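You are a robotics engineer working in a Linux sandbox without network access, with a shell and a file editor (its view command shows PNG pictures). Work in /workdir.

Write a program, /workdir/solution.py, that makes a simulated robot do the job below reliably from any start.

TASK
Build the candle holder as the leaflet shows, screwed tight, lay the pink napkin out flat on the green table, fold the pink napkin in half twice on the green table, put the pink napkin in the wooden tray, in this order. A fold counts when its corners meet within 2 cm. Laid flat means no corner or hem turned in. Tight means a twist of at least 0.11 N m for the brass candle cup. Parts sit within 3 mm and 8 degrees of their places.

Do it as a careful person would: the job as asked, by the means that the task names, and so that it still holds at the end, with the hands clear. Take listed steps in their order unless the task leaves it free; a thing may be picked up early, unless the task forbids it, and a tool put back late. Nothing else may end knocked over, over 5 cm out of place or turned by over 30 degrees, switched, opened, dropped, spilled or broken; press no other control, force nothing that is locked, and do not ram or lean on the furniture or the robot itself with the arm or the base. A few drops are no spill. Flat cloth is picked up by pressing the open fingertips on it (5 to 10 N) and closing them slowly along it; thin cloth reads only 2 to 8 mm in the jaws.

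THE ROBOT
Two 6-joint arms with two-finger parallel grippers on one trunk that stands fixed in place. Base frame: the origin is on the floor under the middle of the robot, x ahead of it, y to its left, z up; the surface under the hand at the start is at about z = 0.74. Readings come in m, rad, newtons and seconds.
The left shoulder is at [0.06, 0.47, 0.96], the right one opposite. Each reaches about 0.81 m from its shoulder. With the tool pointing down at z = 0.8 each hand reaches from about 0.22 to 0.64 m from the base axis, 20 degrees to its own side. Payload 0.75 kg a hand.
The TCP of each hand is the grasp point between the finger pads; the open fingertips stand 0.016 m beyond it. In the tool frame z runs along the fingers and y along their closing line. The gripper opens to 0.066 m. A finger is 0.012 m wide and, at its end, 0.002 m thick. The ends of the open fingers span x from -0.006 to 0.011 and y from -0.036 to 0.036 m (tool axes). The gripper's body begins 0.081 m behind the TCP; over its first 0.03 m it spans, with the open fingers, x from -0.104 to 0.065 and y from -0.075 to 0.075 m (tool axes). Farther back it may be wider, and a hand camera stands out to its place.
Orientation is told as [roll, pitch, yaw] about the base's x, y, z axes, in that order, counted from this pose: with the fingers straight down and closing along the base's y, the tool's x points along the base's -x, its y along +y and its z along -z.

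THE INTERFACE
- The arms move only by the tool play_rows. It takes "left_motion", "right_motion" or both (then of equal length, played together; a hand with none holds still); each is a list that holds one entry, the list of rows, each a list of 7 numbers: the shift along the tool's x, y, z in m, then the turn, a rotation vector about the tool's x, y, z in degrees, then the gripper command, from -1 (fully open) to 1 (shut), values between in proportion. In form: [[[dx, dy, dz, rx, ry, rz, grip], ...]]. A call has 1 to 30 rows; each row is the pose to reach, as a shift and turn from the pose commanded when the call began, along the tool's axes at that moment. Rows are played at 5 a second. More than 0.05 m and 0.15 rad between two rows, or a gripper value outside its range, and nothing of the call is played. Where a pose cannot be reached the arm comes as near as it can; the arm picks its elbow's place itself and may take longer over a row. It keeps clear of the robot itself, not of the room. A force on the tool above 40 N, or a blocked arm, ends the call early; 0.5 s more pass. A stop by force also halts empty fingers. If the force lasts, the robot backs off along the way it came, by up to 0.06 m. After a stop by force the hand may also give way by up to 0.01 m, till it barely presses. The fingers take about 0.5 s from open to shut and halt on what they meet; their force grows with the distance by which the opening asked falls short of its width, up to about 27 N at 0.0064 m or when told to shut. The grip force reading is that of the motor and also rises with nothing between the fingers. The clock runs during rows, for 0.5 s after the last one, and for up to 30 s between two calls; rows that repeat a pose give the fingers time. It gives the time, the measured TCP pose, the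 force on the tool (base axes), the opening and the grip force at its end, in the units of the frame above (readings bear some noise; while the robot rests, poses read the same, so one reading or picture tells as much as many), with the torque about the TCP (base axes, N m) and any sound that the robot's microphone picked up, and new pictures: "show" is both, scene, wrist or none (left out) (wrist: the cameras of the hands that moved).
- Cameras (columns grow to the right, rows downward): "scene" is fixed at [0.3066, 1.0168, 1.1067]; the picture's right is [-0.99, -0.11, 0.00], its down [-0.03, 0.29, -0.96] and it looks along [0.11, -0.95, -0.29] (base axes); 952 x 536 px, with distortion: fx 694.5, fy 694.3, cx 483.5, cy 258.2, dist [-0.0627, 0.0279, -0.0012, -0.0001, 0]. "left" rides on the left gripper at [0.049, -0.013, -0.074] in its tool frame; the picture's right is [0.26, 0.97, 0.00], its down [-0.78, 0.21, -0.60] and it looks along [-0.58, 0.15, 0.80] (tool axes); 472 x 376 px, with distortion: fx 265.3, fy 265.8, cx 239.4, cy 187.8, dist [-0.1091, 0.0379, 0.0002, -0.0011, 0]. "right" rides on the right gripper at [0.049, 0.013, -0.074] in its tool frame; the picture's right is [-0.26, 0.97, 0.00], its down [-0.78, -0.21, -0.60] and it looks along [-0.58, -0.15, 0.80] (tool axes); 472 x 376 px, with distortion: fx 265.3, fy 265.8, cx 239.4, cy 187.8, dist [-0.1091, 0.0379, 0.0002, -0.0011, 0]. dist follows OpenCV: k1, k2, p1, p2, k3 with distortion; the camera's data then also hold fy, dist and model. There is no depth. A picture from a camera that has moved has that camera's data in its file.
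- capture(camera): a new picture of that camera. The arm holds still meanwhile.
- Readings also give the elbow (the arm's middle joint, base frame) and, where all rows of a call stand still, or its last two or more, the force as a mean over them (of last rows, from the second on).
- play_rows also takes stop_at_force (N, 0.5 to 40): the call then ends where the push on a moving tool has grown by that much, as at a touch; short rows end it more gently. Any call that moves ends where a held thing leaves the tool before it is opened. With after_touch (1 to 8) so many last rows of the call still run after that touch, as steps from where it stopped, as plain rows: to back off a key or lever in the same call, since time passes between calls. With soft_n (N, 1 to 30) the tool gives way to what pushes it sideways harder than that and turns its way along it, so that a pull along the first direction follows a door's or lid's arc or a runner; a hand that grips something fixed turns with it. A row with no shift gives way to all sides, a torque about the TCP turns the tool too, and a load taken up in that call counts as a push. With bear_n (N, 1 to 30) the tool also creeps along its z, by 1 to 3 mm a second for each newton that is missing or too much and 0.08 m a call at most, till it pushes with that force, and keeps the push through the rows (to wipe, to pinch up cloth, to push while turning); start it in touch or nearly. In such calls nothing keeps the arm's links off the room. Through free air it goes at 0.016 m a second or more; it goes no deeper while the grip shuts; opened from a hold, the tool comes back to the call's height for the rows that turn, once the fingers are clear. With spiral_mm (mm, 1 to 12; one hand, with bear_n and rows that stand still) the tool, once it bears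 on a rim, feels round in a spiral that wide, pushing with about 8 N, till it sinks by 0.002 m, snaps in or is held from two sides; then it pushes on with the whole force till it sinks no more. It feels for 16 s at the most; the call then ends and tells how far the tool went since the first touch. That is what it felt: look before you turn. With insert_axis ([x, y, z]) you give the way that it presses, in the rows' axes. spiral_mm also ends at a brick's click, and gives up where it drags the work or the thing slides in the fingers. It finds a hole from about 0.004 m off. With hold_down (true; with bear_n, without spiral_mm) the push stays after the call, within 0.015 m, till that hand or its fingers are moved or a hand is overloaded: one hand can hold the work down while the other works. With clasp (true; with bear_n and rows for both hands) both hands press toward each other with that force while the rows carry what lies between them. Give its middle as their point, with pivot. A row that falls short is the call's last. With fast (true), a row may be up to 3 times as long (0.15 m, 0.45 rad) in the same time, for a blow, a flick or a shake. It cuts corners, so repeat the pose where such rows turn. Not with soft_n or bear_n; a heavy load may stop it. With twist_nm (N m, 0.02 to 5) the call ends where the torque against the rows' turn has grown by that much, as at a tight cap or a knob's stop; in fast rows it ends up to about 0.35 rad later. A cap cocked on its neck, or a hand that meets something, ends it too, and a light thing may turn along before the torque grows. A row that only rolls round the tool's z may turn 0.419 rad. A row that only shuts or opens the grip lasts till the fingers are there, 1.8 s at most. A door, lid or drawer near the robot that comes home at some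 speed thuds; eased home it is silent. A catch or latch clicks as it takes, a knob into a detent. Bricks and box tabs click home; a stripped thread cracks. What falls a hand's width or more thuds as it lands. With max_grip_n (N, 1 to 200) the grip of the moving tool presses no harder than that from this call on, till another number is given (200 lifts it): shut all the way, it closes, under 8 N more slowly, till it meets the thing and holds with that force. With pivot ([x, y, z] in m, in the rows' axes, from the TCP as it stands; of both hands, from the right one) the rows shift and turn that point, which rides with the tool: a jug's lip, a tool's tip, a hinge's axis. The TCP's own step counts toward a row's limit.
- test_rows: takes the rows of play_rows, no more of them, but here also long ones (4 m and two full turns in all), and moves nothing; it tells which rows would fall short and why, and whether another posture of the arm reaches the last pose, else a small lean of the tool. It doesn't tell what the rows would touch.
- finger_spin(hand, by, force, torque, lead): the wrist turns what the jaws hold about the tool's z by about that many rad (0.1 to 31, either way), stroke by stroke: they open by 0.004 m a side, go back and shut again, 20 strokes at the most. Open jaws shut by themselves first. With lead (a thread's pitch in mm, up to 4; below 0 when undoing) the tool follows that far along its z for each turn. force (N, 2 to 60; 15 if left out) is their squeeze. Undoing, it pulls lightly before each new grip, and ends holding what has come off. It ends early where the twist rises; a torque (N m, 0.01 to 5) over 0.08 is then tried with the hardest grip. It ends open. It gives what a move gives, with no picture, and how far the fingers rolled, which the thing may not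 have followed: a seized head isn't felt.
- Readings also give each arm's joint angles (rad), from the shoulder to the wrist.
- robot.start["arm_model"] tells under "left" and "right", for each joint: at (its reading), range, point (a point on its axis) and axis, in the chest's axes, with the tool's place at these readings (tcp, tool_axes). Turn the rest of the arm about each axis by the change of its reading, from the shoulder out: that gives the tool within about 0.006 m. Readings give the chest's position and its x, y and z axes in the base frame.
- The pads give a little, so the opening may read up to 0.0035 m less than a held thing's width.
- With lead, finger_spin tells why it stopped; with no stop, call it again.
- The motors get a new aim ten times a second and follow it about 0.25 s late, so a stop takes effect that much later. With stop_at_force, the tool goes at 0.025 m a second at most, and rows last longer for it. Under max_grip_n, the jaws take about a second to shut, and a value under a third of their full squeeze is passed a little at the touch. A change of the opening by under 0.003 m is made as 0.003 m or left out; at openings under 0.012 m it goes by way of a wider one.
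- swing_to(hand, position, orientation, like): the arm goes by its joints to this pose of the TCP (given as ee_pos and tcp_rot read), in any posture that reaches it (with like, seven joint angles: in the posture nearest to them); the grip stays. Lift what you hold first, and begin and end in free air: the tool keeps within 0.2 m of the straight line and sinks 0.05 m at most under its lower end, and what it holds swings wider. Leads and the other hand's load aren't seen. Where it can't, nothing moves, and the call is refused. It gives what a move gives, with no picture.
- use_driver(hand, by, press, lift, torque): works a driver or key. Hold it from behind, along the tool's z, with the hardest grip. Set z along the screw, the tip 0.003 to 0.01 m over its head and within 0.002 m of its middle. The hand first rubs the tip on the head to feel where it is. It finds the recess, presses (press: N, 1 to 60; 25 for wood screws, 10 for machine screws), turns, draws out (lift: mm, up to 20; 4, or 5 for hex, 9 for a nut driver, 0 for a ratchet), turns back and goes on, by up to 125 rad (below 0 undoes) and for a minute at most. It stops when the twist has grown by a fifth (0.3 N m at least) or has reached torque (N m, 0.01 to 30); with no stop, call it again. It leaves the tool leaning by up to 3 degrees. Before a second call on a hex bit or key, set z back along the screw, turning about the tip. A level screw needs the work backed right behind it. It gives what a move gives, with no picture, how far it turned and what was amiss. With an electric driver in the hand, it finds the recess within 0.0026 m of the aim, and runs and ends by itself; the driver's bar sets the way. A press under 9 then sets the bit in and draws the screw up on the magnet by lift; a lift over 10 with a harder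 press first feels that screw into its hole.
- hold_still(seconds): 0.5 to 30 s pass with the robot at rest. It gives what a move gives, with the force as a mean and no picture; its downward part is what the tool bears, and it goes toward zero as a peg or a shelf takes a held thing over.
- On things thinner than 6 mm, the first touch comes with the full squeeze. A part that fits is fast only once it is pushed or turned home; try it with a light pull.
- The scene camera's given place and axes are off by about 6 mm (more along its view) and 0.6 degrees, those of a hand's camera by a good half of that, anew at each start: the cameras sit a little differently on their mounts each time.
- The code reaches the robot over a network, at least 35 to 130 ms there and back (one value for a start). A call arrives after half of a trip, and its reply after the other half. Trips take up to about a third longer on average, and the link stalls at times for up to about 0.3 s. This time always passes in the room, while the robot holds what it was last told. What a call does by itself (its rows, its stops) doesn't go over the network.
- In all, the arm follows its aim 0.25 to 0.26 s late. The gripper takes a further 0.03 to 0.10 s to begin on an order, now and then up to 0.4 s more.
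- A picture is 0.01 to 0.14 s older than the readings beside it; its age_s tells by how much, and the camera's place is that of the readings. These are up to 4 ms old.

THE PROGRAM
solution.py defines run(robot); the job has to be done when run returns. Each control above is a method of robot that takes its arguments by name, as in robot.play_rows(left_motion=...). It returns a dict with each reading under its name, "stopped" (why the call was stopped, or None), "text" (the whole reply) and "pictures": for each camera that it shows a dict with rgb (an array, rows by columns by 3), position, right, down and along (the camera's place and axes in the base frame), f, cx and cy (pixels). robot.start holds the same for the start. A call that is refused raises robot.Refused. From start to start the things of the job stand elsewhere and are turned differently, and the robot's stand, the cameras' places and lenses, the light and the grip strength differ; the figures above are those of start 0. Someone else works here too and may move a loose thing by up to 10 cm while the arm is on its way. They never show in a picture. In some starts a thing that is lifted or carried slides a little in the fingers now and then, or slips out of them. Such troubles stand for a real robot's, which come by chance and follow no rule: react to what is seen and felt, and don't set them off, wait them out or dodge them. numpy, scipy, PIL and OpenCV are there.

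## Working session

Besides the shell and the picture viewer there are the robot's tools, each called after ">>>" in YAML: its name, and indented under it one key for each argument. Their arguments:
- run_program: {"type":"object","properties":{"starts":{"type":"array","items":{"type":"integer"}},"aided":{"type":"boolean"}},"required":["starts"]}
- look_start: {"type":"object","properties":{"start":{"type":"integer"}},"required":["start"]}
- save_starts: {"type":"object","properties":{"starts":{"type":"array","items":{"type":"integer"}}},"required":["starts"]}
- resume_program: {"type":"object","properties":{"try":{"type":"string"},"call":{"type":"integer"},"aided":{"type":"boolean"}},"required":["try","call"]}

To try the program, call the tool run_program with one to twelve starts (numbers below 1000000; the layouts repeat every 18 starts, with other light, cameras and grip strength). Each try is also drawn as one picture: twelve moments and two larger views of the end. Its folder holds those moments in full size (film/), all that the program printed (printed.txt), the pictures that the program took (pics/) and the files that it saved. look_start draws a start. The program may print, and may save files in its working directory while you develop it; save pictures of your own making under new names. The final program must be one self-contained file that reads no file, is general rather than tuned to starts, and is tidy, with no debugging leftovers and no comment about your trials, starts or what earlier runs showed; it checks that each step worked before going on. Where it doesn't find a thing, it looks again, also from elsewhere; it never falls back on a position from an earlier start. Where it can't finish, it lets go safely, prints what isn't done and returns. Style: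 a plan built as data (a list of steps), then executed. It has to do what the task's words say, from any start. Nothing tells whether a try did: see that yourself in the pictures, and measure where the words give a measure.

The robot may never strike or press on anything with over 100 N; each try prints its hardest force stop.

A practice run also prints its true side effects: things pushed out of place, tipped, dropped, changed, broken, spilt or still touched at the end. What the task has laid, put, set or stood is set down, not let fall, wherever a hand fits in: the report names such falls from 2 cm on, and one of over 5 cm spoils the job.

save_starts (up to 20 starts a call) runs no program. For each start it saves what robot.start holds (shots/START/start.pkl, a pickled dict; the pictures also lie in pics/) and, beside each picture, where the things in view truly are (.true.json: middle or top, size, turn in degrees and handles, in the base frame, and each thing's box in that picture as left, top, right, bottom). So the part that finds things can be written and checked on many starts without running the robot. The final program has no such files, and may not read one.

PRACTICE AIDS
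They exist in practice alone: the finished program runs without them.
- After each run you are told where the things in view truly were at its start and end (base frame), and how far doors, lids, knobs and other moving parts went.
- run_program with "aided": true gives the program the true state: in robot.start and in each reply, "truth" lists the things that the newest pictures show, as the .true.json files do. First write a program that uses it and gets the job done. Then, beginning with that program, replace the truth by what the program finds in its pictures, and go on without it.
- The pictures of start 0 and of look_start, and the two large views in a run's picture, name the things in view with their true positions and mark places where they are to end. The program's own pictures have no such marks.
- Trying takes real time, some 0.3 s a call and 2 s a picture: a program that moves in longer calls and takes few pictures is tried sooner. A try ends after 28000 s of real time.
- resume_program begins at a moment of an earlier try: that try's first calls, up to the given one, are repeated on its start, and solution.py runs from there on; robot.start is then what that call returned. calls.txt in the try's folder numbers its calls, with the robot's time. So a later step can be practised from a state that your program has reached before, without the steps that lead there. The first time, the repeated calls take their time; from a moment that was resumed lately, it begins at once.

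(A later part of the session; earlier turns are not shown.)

```bash
cd /workdir && cat dev/devtools.py dev/z2.py src/40_seeing.py src/80_plan.py; cat dev/z0b.py; cat dev/fake.py
```

```text
# ---- development only ----
import pickle, time, os, sys
np.set_printoptions(precision=4, suppress=True, linewidth=170)
_LOG=open('dev.txt','w') if os.path.exists('.link') else sys.stdout
def say(*a):
    print(*a,file=_LOG,flush=True)
class Recorder:
    def __init__(s,robot):
        s._r=robot; s.start=robot.start; s.Refused=robot.Refused; s.n=0; s.truth={}; s._t(robot.start)
        s.f=open('log.pkl','wb'); pickle.dump(('start',{},robot.start),s.f); s.t0=time.time(); s.time=robot.start.get('t',0)
    def _t(s,r):
        for t in r.get('truth') or []:
            if 'centre' in t: s.truth[t['name']]=t
    def __getattr__(s,name):
        def call(**kw):
            r=getattr(s._r,name)(**kw); s.n+=1; s._t(r); s.time=r.get('t',s.time)
            r2=dict(r)
            if r.get('pictures'):
                r2['pictures']={c:{**p,'rgb':cv2.imencode('.png',p['rgb'])[1]} for c,p in r['pictures'].items()}
            pickle.dump((name,kw,r2),s.f); s.f.flush()
            if name!='capture':
                hs=[h for h in('left','right') if h+'_motion' in kw or kw.get('hand')==h]
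                say(f"  [{s.n}] t={s.time:.1f} rt={time.time()-s.t0:.0f} {name}",{k:v for k,v in kw.items() if 'motion' not in k} or '',*[f"{h[0]}:{len(kw.get(h+'_motion',[[]])[0])} {r[h+'_ee_pos']} F{r[h+'_force']} Tz{r[h+'_torque'][2]} w{r[h+'_width']}" for h in hs if h+'_ee_pos' in r],(r.get('stopped') or '')[:150],*[l for l in r['text'].split('\n') if ':' not in l[:32] and not l.startswith(('stopped','left joints','right joints'))],*[l for l in r['text'].split('\n') if l.startswith('sound')])
            else: say(f"  [{s.n}] capture {kw['camera']}")
            return r
        return call
def read_log(path):
    out=[]
    with open(path+'/log.pkl','rb') as f:
        while True:
            try: x=pickle.load(f)
            except Exception: break
            if isinstance(x,list): return x
            for p in (x[2].get('pictures') or {}).values():
                if p['rgb'].ndim<3: p['rgb']=cv2.imdecode(p['rgb'],1)
            out.append(x)
    return out
class Replay:
    def __init__(s,start): s.start=start
def logged_views(path):
    L=read_log(path); body=Body(Replay(L[0][2])); V=[]
    for n,(name,kw,r) in enumerate(L):
        if 'left_ee_pos' in r: body.take(r)
        for c,p in (r.get('pictures') or {}).items():
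            v=View(p,{'left':body.left,'right':body.right}.get(c)); v.n=n; v.cam=c; v.raw=p; v.truth={t['name']:t for t in r.get('truth') or [] if 'centre' in t}; V.append(v)
    return L,body,V
def dev_key(robot):
    return os.path.basename(os.getcwd()).split('_start')[1].split('_')[0]
def dev_cal(robot, body):
    """calibrate, or load the calibration when resumed"""
    f=f'/workdir/dev/cal/{dev_key(robot)}.pkl'
    if robot.start['t']>0.5 or (os.path.exists(f) and globals().get('SKIP_CAL')):
        for a,c in zip(body.arms,pickle.load(open(f,'rb'))): a.offsets,a.mount,_,a.table=c
        return
    views,spots,share,unsure=calibrate(body); say('cal',len(spots),share,np.degrees(unsure))
    for a in body.arms: say(np.degrees(a.offsets),a.mount)
    pickle.dump([(a.offsets,a.mount,0,a.table) for a in body.arms],open(f,'wb'))
def load_cal(body,key,V=()):
    for a,c in zip(body.arms,pickle.load(open(f'/workdir/dev/cal/{key}.pkl','rb'))): a.offsets,a.mount,_,a.table=c
    for v in V: v.place()
def map_image(top):
    t=top.tint; g=t[...,2]-(t[...,0]+t[...,1])/3
    im=np.clip(np.exp(np.dstack([g+t[...,1]-0.1,g,g+t[...,0]-0.1]))*150,0,255).astype(np.uint8)*top.known[...,None].astype(np.uint8)
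    return np.ascontiguousarray(im[::-1,::-1])
def map_px(top,xy):
    p=(np.asarray(xy)[...,:2]-top.origin)/top.step; n=len(top.xy)
    return np.round(np.stack([n-1-p[...,1],n-1-p[...,0]],-1)).astype(np.int32)
def draw_napkin(nap,truth=None,marks=()):
    top=nap.map; im=map_image(top); P=lambda xy:tuple(int(x) for x in map_px(top,xy))
    cv2.polylines(im,[map_px(top,nap.rim)],True,(255,120,0),1)
    for c in nap.corners:
        for d in (c.first,c.second): cv2.line(im,P(c.xy),P(c.xy+0.02*d),(0,0,0),1)
        cv2.putText(im,f'{c.score:.2f}',P(c.xy-0.02*unit(c.first+c.second)+[0,0.012]),0,0.4,(0,0,160),1)
    if truth:
        for k,c in enumerate(truth['own_corners']): cv2.circle(im,P(c),2,(0,255,255),-1); cv2.putText(im,str(k),P(c),0,0.4,(0,255,255),1)
    for m in marks: cv2.circle(im,P(m),3,(0,200,0),-1)
    return im
TRUE_NAMES={'birch foot':'birch foot','leaf collar':'teal leaf collar','berry ring':'red berry ring','drip dish':'brass drip dish','candle cup':'brass candle cup','candle':'short red candle'}
def true_of(body,part):
    t=body.robot.truth.get(TRUE_NAMES[part.name])
    return np.array(t['centre'])-[0,0,TABLE_Z+part.height/2] if t else np.zeros(3)
def dev_survey(run):
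    """views and spots of an earlier try's look round"""
    L,b,V=logged_views('/workdir/runs/'+run); load_cal(b,run.split('start')[1],V)
    vs=[v for v in V if v.arm and 0<v.n<28]
    return vs,adjust(vs,find_tracks(vs),b.arms)[0]
def dev_steps(b,steps):
    try:
        for f in steps:
            for k in range(6):
                try:
                    if k: b.recover()
                    f(); break
                except Again as e: say('W AGAIN',e)
            else: raise Failed('tries')
    except Failed as e: say('W FAILED',e); print('failed',e)
def dev_corners(body):
    if not body.robot.truth: return ''
    body.view(); return [[round(x*1000) for x in (c[0],c[1],c[2]-TABLE_Z)] for c in body.robot.truth['pink napkin']['own_corners']]
def dev_look(f):
    n=f.napkin; r=f.body.robot; t=r.truth.get('pink napkin')
    cv2.imwrite(f'nap{r.n:03d}.png',draw_napkin(n,t,n.quad))
    say('LOOK',r.n,'rt',round(time.time()-r.t0),'area',round(n.area/SIDE**2,3),(n.sides*1000).round(),(n.diagonals*1000).round(),(n.sizes*1000).round(),(n.missing*1000).round(),n.whole,*([t['lies_open'],t['top_z'],[[round(x*1000) for x in (c[0],c[1],c[2]-TABLE_Z)] for c in t['own_corners']]] if t else []))
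    if time.time()-r.t0>r.__dict__.get('limit',1e9): raise Late()
def dev_variant(body): return VARIANTS.get(int(dev_key(body.robot)),0)
VARIANTS={}
def dev_save(robot,room,b,f):
    d=dict(places={p.name:v for p,v in room.places.items()},built=[p.name for p in room.built],leaflet=room.leaflet and (room.leaflet.middle,room.leaflet.axes,room.leaflet.half),tray=room.tray,edge=room.edge,space=room.space,level=b.level,site=f.site,hem=f.swept,centre=f.napkin.centre)
    pickle.dump(d,open(f'state{robot.n:03d}.pkl','wb'))
def dev_restore(body,path):
    d=pickle.load(open('/workdir/runs/'+path,'rb')); P={p.name:p for p in PARTS}
    room=Room.__new__(Room); room.places={P[n]:v for n,v in d['places'].items()}; room.built=[P[n] for n in d['built']]; room.leaflet=d['leaflet'] and Box(*d['leaflet'])
    room.tray,room.edge,room.space=d['tray'],d['edge'],d['space']; room.map=Map.__new__(Map); room.map.step=0.004; room.map.xy=np.array([-0.1,-0.55])+0.004*np.stack(np.mgrid[:300,:300],-1)
    b=Builder(body,room); b.level=d['level']; f=Folder.__new__(Folder); f.body,f.room,f.site,f.swept=body,room,d['site'],d['hem'] if isinstance(d['hem'],list) else [FAR]; f.napkin=Napkin.__new__(Napkin); f.napkin.centre=d['centre']
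    return room,b,f
def dev_execute(robot,room,b,f,plan,limit=1e9):
    def wrap_(step,act=None):
        act=step.action
        def go():
            dev_save(robot,room,b,f); act()
        step.action=go
    for s in plan: wrap_(s)
    robot.limit=limit
    try: left=execute(plan)
    except Late: left=['late']
    say('W LEFT',left); print('left:',left[:1],'rt',round(time.time()-robot.t0))
class Late(Exception): pass
def dev_lays(f,poses,site,least):
    if least<0.002 or not f.body.robot.truth: return
    d=np.r_[toward(site[1]),0]; sh=lambda P,w,h=0:{a:(p[0]+w*d+h*UP,p[1]) for a,p in P.items()}
    say('W B push back'); f.carry([sh(poses[-1],0.015)],0.05)
    say('W C no drag'); f.carry([poses[-2],sh(poses[-4],-0.02)],0.12,rest=3); f.carry([sh(poses[-3],-0.03),sh(poses[-2],-0.003),poses[-1]],0.1)
    say('W D again'); f.carry([poses[-2],poses[-4]],0.12,rest=3); f.carry(poses[-3:],0.1)
def dev_clear(body,room,b):
    arm=body.left; ty=room.tray[0][1]+0.335 if room.tray else 0
    def true_places():
        body.view()
        for p in PARTS: room.places[p]=true_of(body,p)[:2]
    true_places()
    for _ in range(6):
        near=[p for p in PARTS if room.places[p][1]-p.radius<0.285]
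        if not near: break
        p=max(near,key=lambda p:room.places[p][1]); x,y=room.places[p]
        rot=attitude(-math.pi/2); g=grip_for(min(1.3*p.radius,0.06))
        a=arm.reaching(at((x,y-p.radius-0.02),0.004),rot); z=arm.reaching(at((x,0.30+0.3*p.radius),0.004),rot)
        body.travel({arm:raised(a,0.11)},grip=g); body.go(arm,a); body.go(arm,z,speed=0.1); body.go(arm,raised(z,0.11))
        true_places()
    say('W cleared',{p.name:room.places[p].round(2).tolist() for p in PARTS})
    body.travel({arm:park_pose(arm)})
def dev_setup(robot,clear=True):
    robot=Recorder(robot); body=Body(robot); key=dev_key(robot); f0=f'/workdir/dev/cal/room{key}.pkl'
    if os.path.exists(f0):
        load_cal(body,key); room,b,f=dev_restore(body,f'../dev/cal/room{key}.pkl')
        if robot.start['t']<0.5: body.travel({arm:park_pose(arm) for arm in body.arms})
    else:
        views,spots,share,unsure=calibrate(body)
        pickle.dump([(a.offsets,a.mount,0,a.table) for a in body.arms],open(f'/workdir/dev/cal/{key}.pkl','wb'))
        room=Room(views,spots); b=Builder(body,room); f=Folder(body,room,views); del views
        body.travel({arm:park_pose(arm) for arm in body.arms})
        if not room.tray: f.find_tray()
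        dev_save(robot,room,b,f); open(f0,'wb').write(open(f'state{robot.n:03d}.pkl','rb').read())
    if clear and robot.start['t']<0.5: dev_clear(body,room,b)
    return robot,body,room,b,f
# --------------------------------------------------------------------------------------------
# Seeing: colours, and the table top from above
# --------------------------------------------------------------------------------------------

def log_colour(rgb):
    """Red over green, blue over green and brightness, as logarithms."""
    logs = np.log(cv2.GaussianBlur(rgb.astype(np.float32), (0, 0), 0.6) + 4)
    return np.stack([logs[..., 0] - logs[..., 1], logs[..., 2] - logs[..., 1], logs.mean(2)], -1)


def table_colour(views):
    """The log colour of the green table, as the camera of these views renders it."""
    modes = []
    for view in views:
        colours = log_colour(view.rgb)[view.free]
        colours = colours[(colours[:, :2].sum(1) < -0.04) & (colours[:, 2] > np.percentile(colours[:, 2], 30))]
        if len(colours) > 5000:
            counts, reds, blues = np.histogram2d(colours[:, 0], colours[:, 1], 100, [[-0.5, 0.5]] * 2)
            i, j = np.unravel_index(cv2.GaussianBlur(counts, (0, 0), 1.5).argmax(), counts.shape)
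            near = np.linalg.norm(colours[:, :2] - [reds[i] + 0.005, blues[j] + 0.005], axis=1) < 0.04
            modes.append(np.median(colours[near], 0))
    if not modes:
        raise Failed("the green table is not in view")
    return np.median(modes, 0).astype(np.float32)


def near_colour(tint, first, last, within):
    """Which pixels lie within this distance of the stretch of hues from first to last."""
    line = np.subtract(last, first)
    share = np.clip((tint[..., :2] - first) @ line / max(line @ line, 1e-9), 0, 1)
    return np.linalg.norm(tint[..., :2] - first - share[..., None] * line, axis=-1) < within


def is_table(tint):
    return near_colour(tint, (0, 0), (0.02, 0), 0.07) & (tint[..., 2] > -0.9)


def is_pink(tint):
    return near_colour(tint, (0.38, 0.16), (0.5, 0.19), 0.065)


def is_cloth(tint):
    return near_colour(tint, (0.15, 0.07), (0.52, 0.19), 0.075) & (tint[..., 0] > 0.095) & (tint[..., 2] > -1.2)


def disc(radius):
    return cv2.getStructuringElement(cv2.MORPH_ELLIPSE, (2 * radius + 1,) * 2)


def grown(mask, radius):
    """The mask grown by this many pixels, or shrunk if they are below zero."""
    return (cv2.dilate if radius > 0 else cv2.erode)(mask.astype(np.uint8), disc(abs(radius))) > 0


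class Map:
    """A square of a level over the table as seen from above; rows run along x and columns along y."""

    def __init__(self, views, centre, half, height=0.001, step=0.001):
        self.step, self.origin = step, np.asarray(centre)[:2] - half
        count = round(2 * half / step)
        self.xy = self.origin + step * np.stack(np.mgrid[:count, :count], -1)
        points = np.dstack([self.xy, np.full((count, count), TABLE_Z + height)])
        self.tints = np.array([view.sample(view.tint, points) for view in views])
        self.seen = np.array([view.sample(view.free.astype(np.float32), points) > 0.99 for view in views])
        sharpness = np.array([(view.pos[2] - TABLE_Z) / np.linalg.norm(points - view.pos, axis=-1) ** 3 for view in views])
        self.best = (sharpness * self.seen).argmax(0)
        self.tint = np.take_along_axis(self.tints, self.best[None, ..., None], 0)[0]
        self.known = self.seen.any(0)

    def anywhere(self, test):
        """The pixels that pass a colour test in at least one view."""
        return np.any([test(tint) & seen for tint, seen in zip(self.tints, self.seen)], 0)

    def read(self, image, xy):
        """Values of an image of this map at an array of places."""
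        pixels = (np.asarray(xy) - self.origin)[..., ::-1] / self.step
        values = pick(np.asarray(image, np.float32), pixels.reshape(1, -1, 2))
        return values.reshape(pixels.shape[:-1] + np.shape(image)[2:])

    def outline(self, mask):
        """The places along the rim of the mask's largest patch, counterclockwise, one step apart."""
        contours = cv2.findContours(mask.astype(np.uint8), cv2.RETR_EXTERNAL, cv2.CHAIN_APPROX_NONE)[0]
        rim = self.origin + self.step * max(contours, key=cv2.contourArea)[:, 0, ::-1]
        if cv2.contourArea(rim.astype(np.float32), True) < 0:
            rim = rim[::-1]
        rim = sum(np.roll(rim, k, 0) for k in range(-2, 3)) / 5
        rim = np.r_[rim, rim[:1]]
        way = np.r_[0, np.cumsum(np.linalg.norm(np.diff(rim, axis=0), axis=1))]
        return np.stack([np.interp(np.arange(0, way[-1], self.step), way, rim[:, k]) for k in (0, 1)], 1)


# --------------------------------------------------------------------------------------------
# The plan
# --------------------------------------------------------------------------------------------

@dataclasses.dataclass(eq=False)
class Step:
    """One step of the job. Its action checks its own result and raises if that is amiss."""

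    name: str
    action: object
    recover: object         # what is done before another try
    undone: str = None      # the step to go back to when the work so far no longer holds
    tries: int = 8


def make_plan(builder, folder):
    build, relook, flat = builder.recover, folder.look, "lay the napkin out flat"
    return [Step("pull the napkin off the parts", folder.uncover, relook),
            Step("set the foot where there is room", builder.set_foot, build),
            Step("find the stud", builder.look_at_holder, build),
            Step("put the leaf collar on the stud", functools.partial(builder.thread, COLLAR), build),
            Step("put the berry ring on the stud", functools.partial(builder.thread, RING), build),
            Step("put the drip dish on the stud", functools.partial(builder.thread, DISH), build),
            Step("screw the candle cup tight", builder.screw_cup, build),
            Step("move the holder out of the way", builder.clear_holder, build),
            Step("stand the candle in its cup", builder.stand_candle, build),
            Step("find room for the napkin", folder.choose_site, relook),
            Step(flat, folder.lay_flat, None, tries=20),
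            Step("fold the napkin in half", folder.fold_once, relook, flat),
            Step("fold the napkin in half again", folder.fold_again, relook, flat),
            Step("find the tray", folder.find_tray, None),
            Step("put the napkin in the tray", folder.put_in_tray, relook, flat)]


def execute(plan):
    """Do the steps in their order, trying again after a mishap. Returns the steps that are not done."""
    names, mishaps, index, mend = [step.name for step in plan], dict.fromkeys(plan, 0), 0, None
    while index < len(plan):
        step = plan[index]
        say("W STEP", step.name)
        try:
            if mend:
                mend()
            step.action()
            index, mend = index + 1, None
        except Failed as trouble:
            say("W AGAIN", trouble)
            print(f"{step.name}: {trouble}")
            mishaps[step] += 1
            if not isinstance(trouble, Again) or mishaps[step] == step.tries:
                break
            if isinstance(trouble, Undone):
                index, mend = names.index(step.undone), None
            else:
                mend = step.recover
    return names[index:]


KEYS=[4,22,40,58,76,94,112,130,11,29,47,1]
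#        gap, outside, lift, both
KINDS=[(0.052,0.007,0.04,0),(0.06,0.009,0.04,0),(0.036,0.008,0.035,0),(0.051,0.007,0.04,1),(0.052,0.007,0.055,0),(0.051,0.007,0.05,1)]
VARIANTS=dict(zip(KEYS,[0,3,1,2,4,5,0,3,1,2,5,4]))
def dev_scoop(self,start,end,gap,press=6):
    body=self.body; wide=gap
    for _ in range(5):
        widths=np.linspace(wide,0.012,math.ceil((wide-0.012)/0.0041)+1)[1:]
        stopped=body.follow({a:[between(start[a],end[a],(gap-w)/(gap-0.004)) for w in widths] for a in start},grip=[grip_for(w) for w in widths],press=press,max_grip_n=200)
        wide=max(a.width for a in start)
        if not stopped or wide<0.016: break
        say('W regather',wide)
    w0=[a.width for a in start]
    body.follow({a:[end[a]]*4 for a in start},grip=1,press=[press,press,press/2,press/4],max_grip_n=10)
    body.follow({a:[end[a],raised(end[a],0.002),raised(end[a],0.004)] for a in start},grip=1,press=[1,0,0])
    w1=[a.width for a in start]
    body.still(start,[1,1],max_grip_n=200 if max(w1)<BUNCH else 10)
    say('W scoop',w0,w1,[a.width for a in start])
def fold_again(self):
    body=self.body; L,R=body.arms
    self.count=getattr(self,'count',-1)+1
    gap,outside,lift,both=KINDS[(dev_variant(body)+self.count)%len(KINDS)]; tilt=0.85
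    napkin=self.napkin
    if not napkin.is_folded(SIDE/2,SIDE) or napkin.sizes[0]>napkin.sizes[1]: raise Undone("the napkin does not lie folded in half")
    v=toward(napkin.angle); back,hem=napkin.chord(napkin.centre,v); ua=napkin.angle-math.pi/2
    near,far=back+0.011*v,hem-0.02*v; span=norm(far-near); middle=(near+far)/2
    def work(site):
        lead=site[1]-0.75*math.pi
        return [[{R:Station(at(site[0]+0.085*toward(lead)+0.008,0.001),lead+math.pi/2)}],self.laying(site,span,tilt)]
    poses,site=self.plan_fold((middle,ua),span,self.sites((SIDE/4,SIDE/4),0.05,[(0.45,0.02,-0.8)],work),tilt)
    a,b=hem+(outside-gap/2)*v,hem+(outside-gap+0.002)*v
    S=None
    if both:
        plans=[]
        for sgn in (1,-1):
            c=ua+sgn*math.pi/2; Rs=lambda h:Station(at(near,h),ua)
            st=[{L:Station(at(a,0.001),c),R:Rs(0.001)},{L:Station(at(b,0.001),c),R:Rs(0.001)},{L:Station(at(b,lift),c),R:Rs(lift-0.024)},
                {L:Station(at(hem+0.01*v,lift+0.005),c,0,0.3),R:Rs(lift-0.024)},{L:Station(at(hem+0.02*v,lift+0.02),(c+ua)/2,0,0.3),R:Rs(lift-0.024)},
                {L:Station(at(far,lift+0.015),ua),R:Rs(lift-0.024)},{L:Station(at(far,lift-0.028),ua),R:Rs(lift-0.024)}]
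            midway=(middle+site[0]+0.13*toward(site[1]))/2,ua+wrap(site[1]-ua)/2
            plans.append(self.plan(st+self.lifting((middle,ua),span)[1:]+self.lifting(midway,span)[1:]+self.laying(site,span,tilt),20))
        S=min(plans,key=lambda p:p[0])[1]
        if S: say('W leans',[[round(float(p[arm][1][:2,2]@v),1) for p in S] for arm in (L,R)])
    say('W kind',gap,outside,lift,both,bool(S))
    if S:
        start=dict(S[0]); self.come_down(start,gap,7,[R]); shift=start[R][0]-S[0][R][0]
        for p in S[1:7]: p[R]=p[R][0]+shift,p[R][1]
        dev_scoop(self,start,S[1],gap)
        body.move(legs([S[2]]),speed=0.05); say('W lifted',[x.width for x in body.arms],dev_corners(body))
        body.still([L],[grip_for(0.015),grip_for(0.03)],max_grip_n=200)
        body.move({L:[p[L] for p in S[3:6]]},speed=0.1,grip=grip_for(0.045)); body.view(L); say('W let',dev_corners(body))
        body.move({L:[S[6][L]]},speed=0.06)
        body.still([L],[grip_for(w) for w in (0.035,0.025,0.015)]+[1,1],max_grip_n=6); w1=L.width
        body.still([L],[1,1],max_grip_n=200 if w1<BUNCH else 10)
        poses=S[6:]
    else:
        P=self.plan([{L:Station(at(xy,h),napkin.angle,0,sl)} for xy,h,sl in ((a,0.001,0),(b,0.001,0),(b,lift,0),(hem+0.01*v,lift+0.005,0.3))],20)[1]
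        if not P: raise Undone('no scoop')
        start=dict(P[0]); self.come_down(start,gap,7); dev_scoop(self,start,P[1],gap)
        body.move(legs([P[2]]),speed=0.05); say('W lifted',[L.width],dev_corners(body))
        body.still([L],[grip_for(0.015),grip_for(0.03)],max_grip_n=200)
        body.move(legs([P[3]]),speed=0.1,grip=grip_for(0.045)); self.rise([L]); say('W let',dev_corners(body))
        first=poses[0]
        body.travel({arm:drawn_back(arm,first[arm],0.16,0.07) for arm in body.arms},grip=grip_for(HEM_GAP),max_grip_n=200)
        body.move({arm:[drawn_back(arm,p,0.14,0.02),raised(p,0.05 if arm is L else 0.025)] for arm,p in first.items()}); body.view(L)
        own={R:self.onto_line(R,first[R])}
        body.move({R:[raised(own[R],0.008)],L:[raised(first[L],0.009)]},speed=0.05)
        body.follow({R:[raised(own[R],0.003)]+[own[R]]*3},press=[0,0,3.5,7])
        self.gather(own,HEM_GAP,0.014,7,12)
        body.follow({R:[own[R],own[R],raised(own[R],0.002),raised(own[R],0.004)]},press=[3.5,2,0,0])
        body.follow({R:[raised(own[R],0.004)]*3},grip=1,max_grip_n=4)
        body.still([L],[grip_for(w) for w in (0.04,0.03,0.02,0.012)]+[1,1],max_grip_n=6); w1=L.width
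        body.still(body.arms,[1,1],max_grip_n=200 if max(w1,R.width)<BUNCH else 10)
    say('W pinch',[0,0],[w1],[w1,R.width],[L.width,R.width]); body.view(L); body.view()
    self.swept+=[NEAR,NEAR]
    self.carry(poses[1:-2],0.12,rest=3); self.carry(poses[-2:],0.1); self.release(body.arms,-0.025*toward(site[1]))
    self.closed=site[1]-0.75*math.pi
    napkin=self.look(site[0]); say("W stagger",(1000*napkin.stagger(self.closed+math.pi)).round())
    if time.time()-body.robot.t0>body.robot.limit-420: raise Late()
    raise Undone('more samples')
Folder.fold_again=fold_again
def run(robot):
    robot=Recorder(robot); body=Body(robot); dev_cal(robot,body)
    views,spots=dev_survey(os.environ['RUN']); room=Room(views,spots); f=Folder(body,room,views); b=Builder(body,room)
    say('W napkin',f.napkin.centre,f.napkin.area/SIDE**2,room.tray)
    body.move({arm:[park_pose(arm)] for arm in body.arms})
    VARIANTS[int(dev_key(robot))]=int(os.environ.get('VAR',0)); dev_clear(body,room,b); f.uncover(); room.built=list(PARTS); room.places={p:np.array([0.4,room.tray[0][1]+0.72]) for p in PARTS}
    f.choose_site(); f.look(); robot.limit=1e9
    def shape(c,a,hx,hy):
        n=Napkin.__new__(Napkin); n.quad=c+np.array([(-1,1),(-1,-1),(1,-1),(1,1)])*(hx,hy)@turn(UP*a)[:2,:2].T; n.area=4*hx*hy; n.middle,n.angle,n.sizes=fit_rectangle(n.quad); n.centre=c
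        n.rim=np.concatenate([np.linspace(p,q,int(norm(p-q)*1000),endpoint=False) for p,q in zip(n.quad,np.roll(n.quad,-1,0))]); n.corners=[]; n.map=Map.__new__(Map); n.map.step=0.001
        n.chord=lambda xy,w:(lambda h:(xy-((xy-c)@w+h)*w,xy+(h-(xy-c)@w)*w))(hx if abs(w@toward(a))>0.7 else hy)
        n.is_flat=lambda l=0:True; n.stagger=lambda w:np.zeros(2); f.napkin=n; return n
    look=f.look; shape(*f.site,0.16,0.16); S=[]; pf=f.fold
    f.fold=lambda p,s,l:(S.append(s),pf(p,s,l))
    f.look=lambda c=None:(look(),shape(S[0][0]+[0.004,-0.004],S[0][1]-0.06,0.082,0.163))[1]
    f.fold_once()
    for k in range(6):
        try: f.fold_again()
        except Again as e: say('W',e)
"""Dry run: python3 fake.py RUN  -> runs solution.py's run() on a kinematic robot over a flat picture of that run's table."""
import sys, os, shutil
run=sys.argv[1]; key=run.split('_start')[1]
d=f'/workdir/v/fake_start{key}'; shutil.rmtree(d,ignore_errors=True); os.makedirs(d); os.chdir(d)
if os.environ.get('QUIET'): open('.link','w')
exec(open('/workdir/solution.py').read().replace("def run(robot)","def run_(robot)"))
Lg,B0,V0=logged_views('/workdir/runs/'+run); load_cal(B0,key,V0)
wv=[v for v in V0 if v.arm]
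sel=[v for v in wv if str(v.n) in sys.argv[2].split(',')] if len(sys.argv)>2 else wv[-2:]
TOP=Map(sel,(0.45,0.1),0.55); TINT=np.where(TOP.known[...,None],TOP.tint,0).astype(np.float32)
class Fake:
    class Refused(Exception): pass
    def __init__(s):
        s.start=Lg[0][2]; s.b=Body(Replay(s.start)); load_cal(s.b,key); s.r=dict(s.start); s.t=0
        s.cmd={a:a.chain(a.q+a.sag(a.q))[2:] for a in s.b.arms}; s.v0={a:[v for v in wv if v.cam==a.name][0] for a in s.b.arms}
        s.truth=sel[-1].truth; s.slack={a:np.zeros(6) for a in s.b.arms}; s.qc={a:a.q+a.sag(a.q) for a in s.b.arms}
    def put(s,a,pos,rot,grip):
        qc=a.solve(pos,rot,s.qc[a]); p,r=a.chain(qc)[2:]
        if norm(p-pos)>0.003: print('!!! short',a.name,pos,norm(p-pos))
        if (qc<a.limits[:,0]).any() or (qc>a.limits[:,1]).any(): print('!!! limit',a.name,qc)
        if pos[2]<0.9 and (pos[0]<0.215 or hand_box((pos+UP*0.012,rot)).gap(STAND)<-0.02): print('!!! stand',a.name,pos)
        s.slack[a]=np.clip(s.slack[a]+qc-s.qc[a],-1.2*a.STICK,1.2*a.STICK); s.qc[a]=qc
        q=qc-a.sag(qc)-s.slack[a]; p,r=a.chain(q)[2:]
        low=a.chain(q+a.offsets); low=(low[2]+TIP*low[3][:,2])[2]-TABLE_Z
        if low<0: q=a.solve(p-UP*low,r,q); p,r=a.chain(q)[2:]
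        m=r@DOWN.T; j=np.array(s.r[a.name+'_joint angles'],float); j[a.JOINTS]=q
        s.r.update({a.name+'_ee_pos':list(p.round(4)),a.name+'_tcp_rot':[math.atan2(m[2,1],m[2,2]),-math.asin(m[2,0]),math.atan2(m[1,0],m[0,0])],a.name+'_joint angles':list(j),a.name+'_width':round(max((1-grip)/2*OPENING,0.002),4)})
        a.read(s.r)
    def reply(s,**kw):
        return {**s.r,'t':s.t,'stopped':None,'text':'','pictures':{},'truth':list(s.truth.values()),**kw}
    def play_rows(s,**kw):
        M={a:np.array(kw[a.name+'_motion'][0]) for a in s.b.arms if a.name+'_motion' in kw}; n=len(next(iter(M.values())))
        assert 1<=n<=30 and all(len(m)==n for m in M.values())
        for a,m in M.items():
            dd=np.diff(np.r_[np.zeros((1,7)),m],axis=0)
            if np.linalg.norm(dd[:,:3],axis=1).max()>0.05 or (np.linalg.norm(np.radians(dd[:,3:6]),axis=1).max()>0.15 and np.abs(m[:,:5]).max()>0): print('!!! REFUSED',np.linalg.norm(dd[:,:3],axis=1).max(),np.linalg.norm(np.radians(dd[:,3:6]),axis=1).max())
        c0=dict(s.cmd); worst=9
        for k in range(n):
            for a,m in M.items():
                s.cmd[a]=(c0[a][0]+c0[a][1]@m[k,:3],c0[a][1]@turn(np.radians(m[k,3:6]))); s.put(a,*s.cmd[a],m[k,6])
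            worst=min(worst,hand_box(s.b.left.pose).gap(hand_box(s.b.right.pose)))
        if worst<0.005: print('!!! hands gap',worst)
        if 'bear_n' in kw:
            for a,m in M.items():
                s.cmd[a]=(s.cmd[a][0]-UP*min(0.08,a.tip[2]-TABLE_Z+0.008),s.cmd[a][1]); s.put(a,*s.cmd[a],m[-1,6])
        s.t+=0.5+0.2*n
        return s.reply()
    def hold_still(s,seconds): s.t+=seconds; return s.reply()
    def capture(s,camera):
        p=dict([v for v in V0 if v.cam==camera][0].raw)
        if camera!='scene':
            a=s.b.left if camera=='left' else s.b.right; v=s.v0[a]; tcp,tool=v.joints[2:]; pos,rot=a.chain(a.q)[2:]; T=rot@tool.T
            p['position']=pos+T@(v.told[0]-tcp); p['right'],p['down'],p['along']=(T@v.told[1]).T
            w=View(p,a); g=w.ground(np.stack(np.meshgrid(np.arange(w.size[0]),np.arange(w.size[1])),-1).astype(float))
            px=((g[...,:2]-TOP.origin)/TOP.step).astype(np.float32); t=cv2.remap(TINT,px[...,1],px[...,0],cv2.INTER_LINEAR)+a.table
            gg=t[...,2]-(t[...,0]+t[...,1])/3; im=np.clip(np.exp(np.dstack([gg+t[...,0],gg,gg+t[...,1]]))-4,0,255).astype(np.uint8); im[finger_mask(w,0)]=30; p['rgb']=im
        return s.reply(pictures={camera:p})
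run_(Fake())
```

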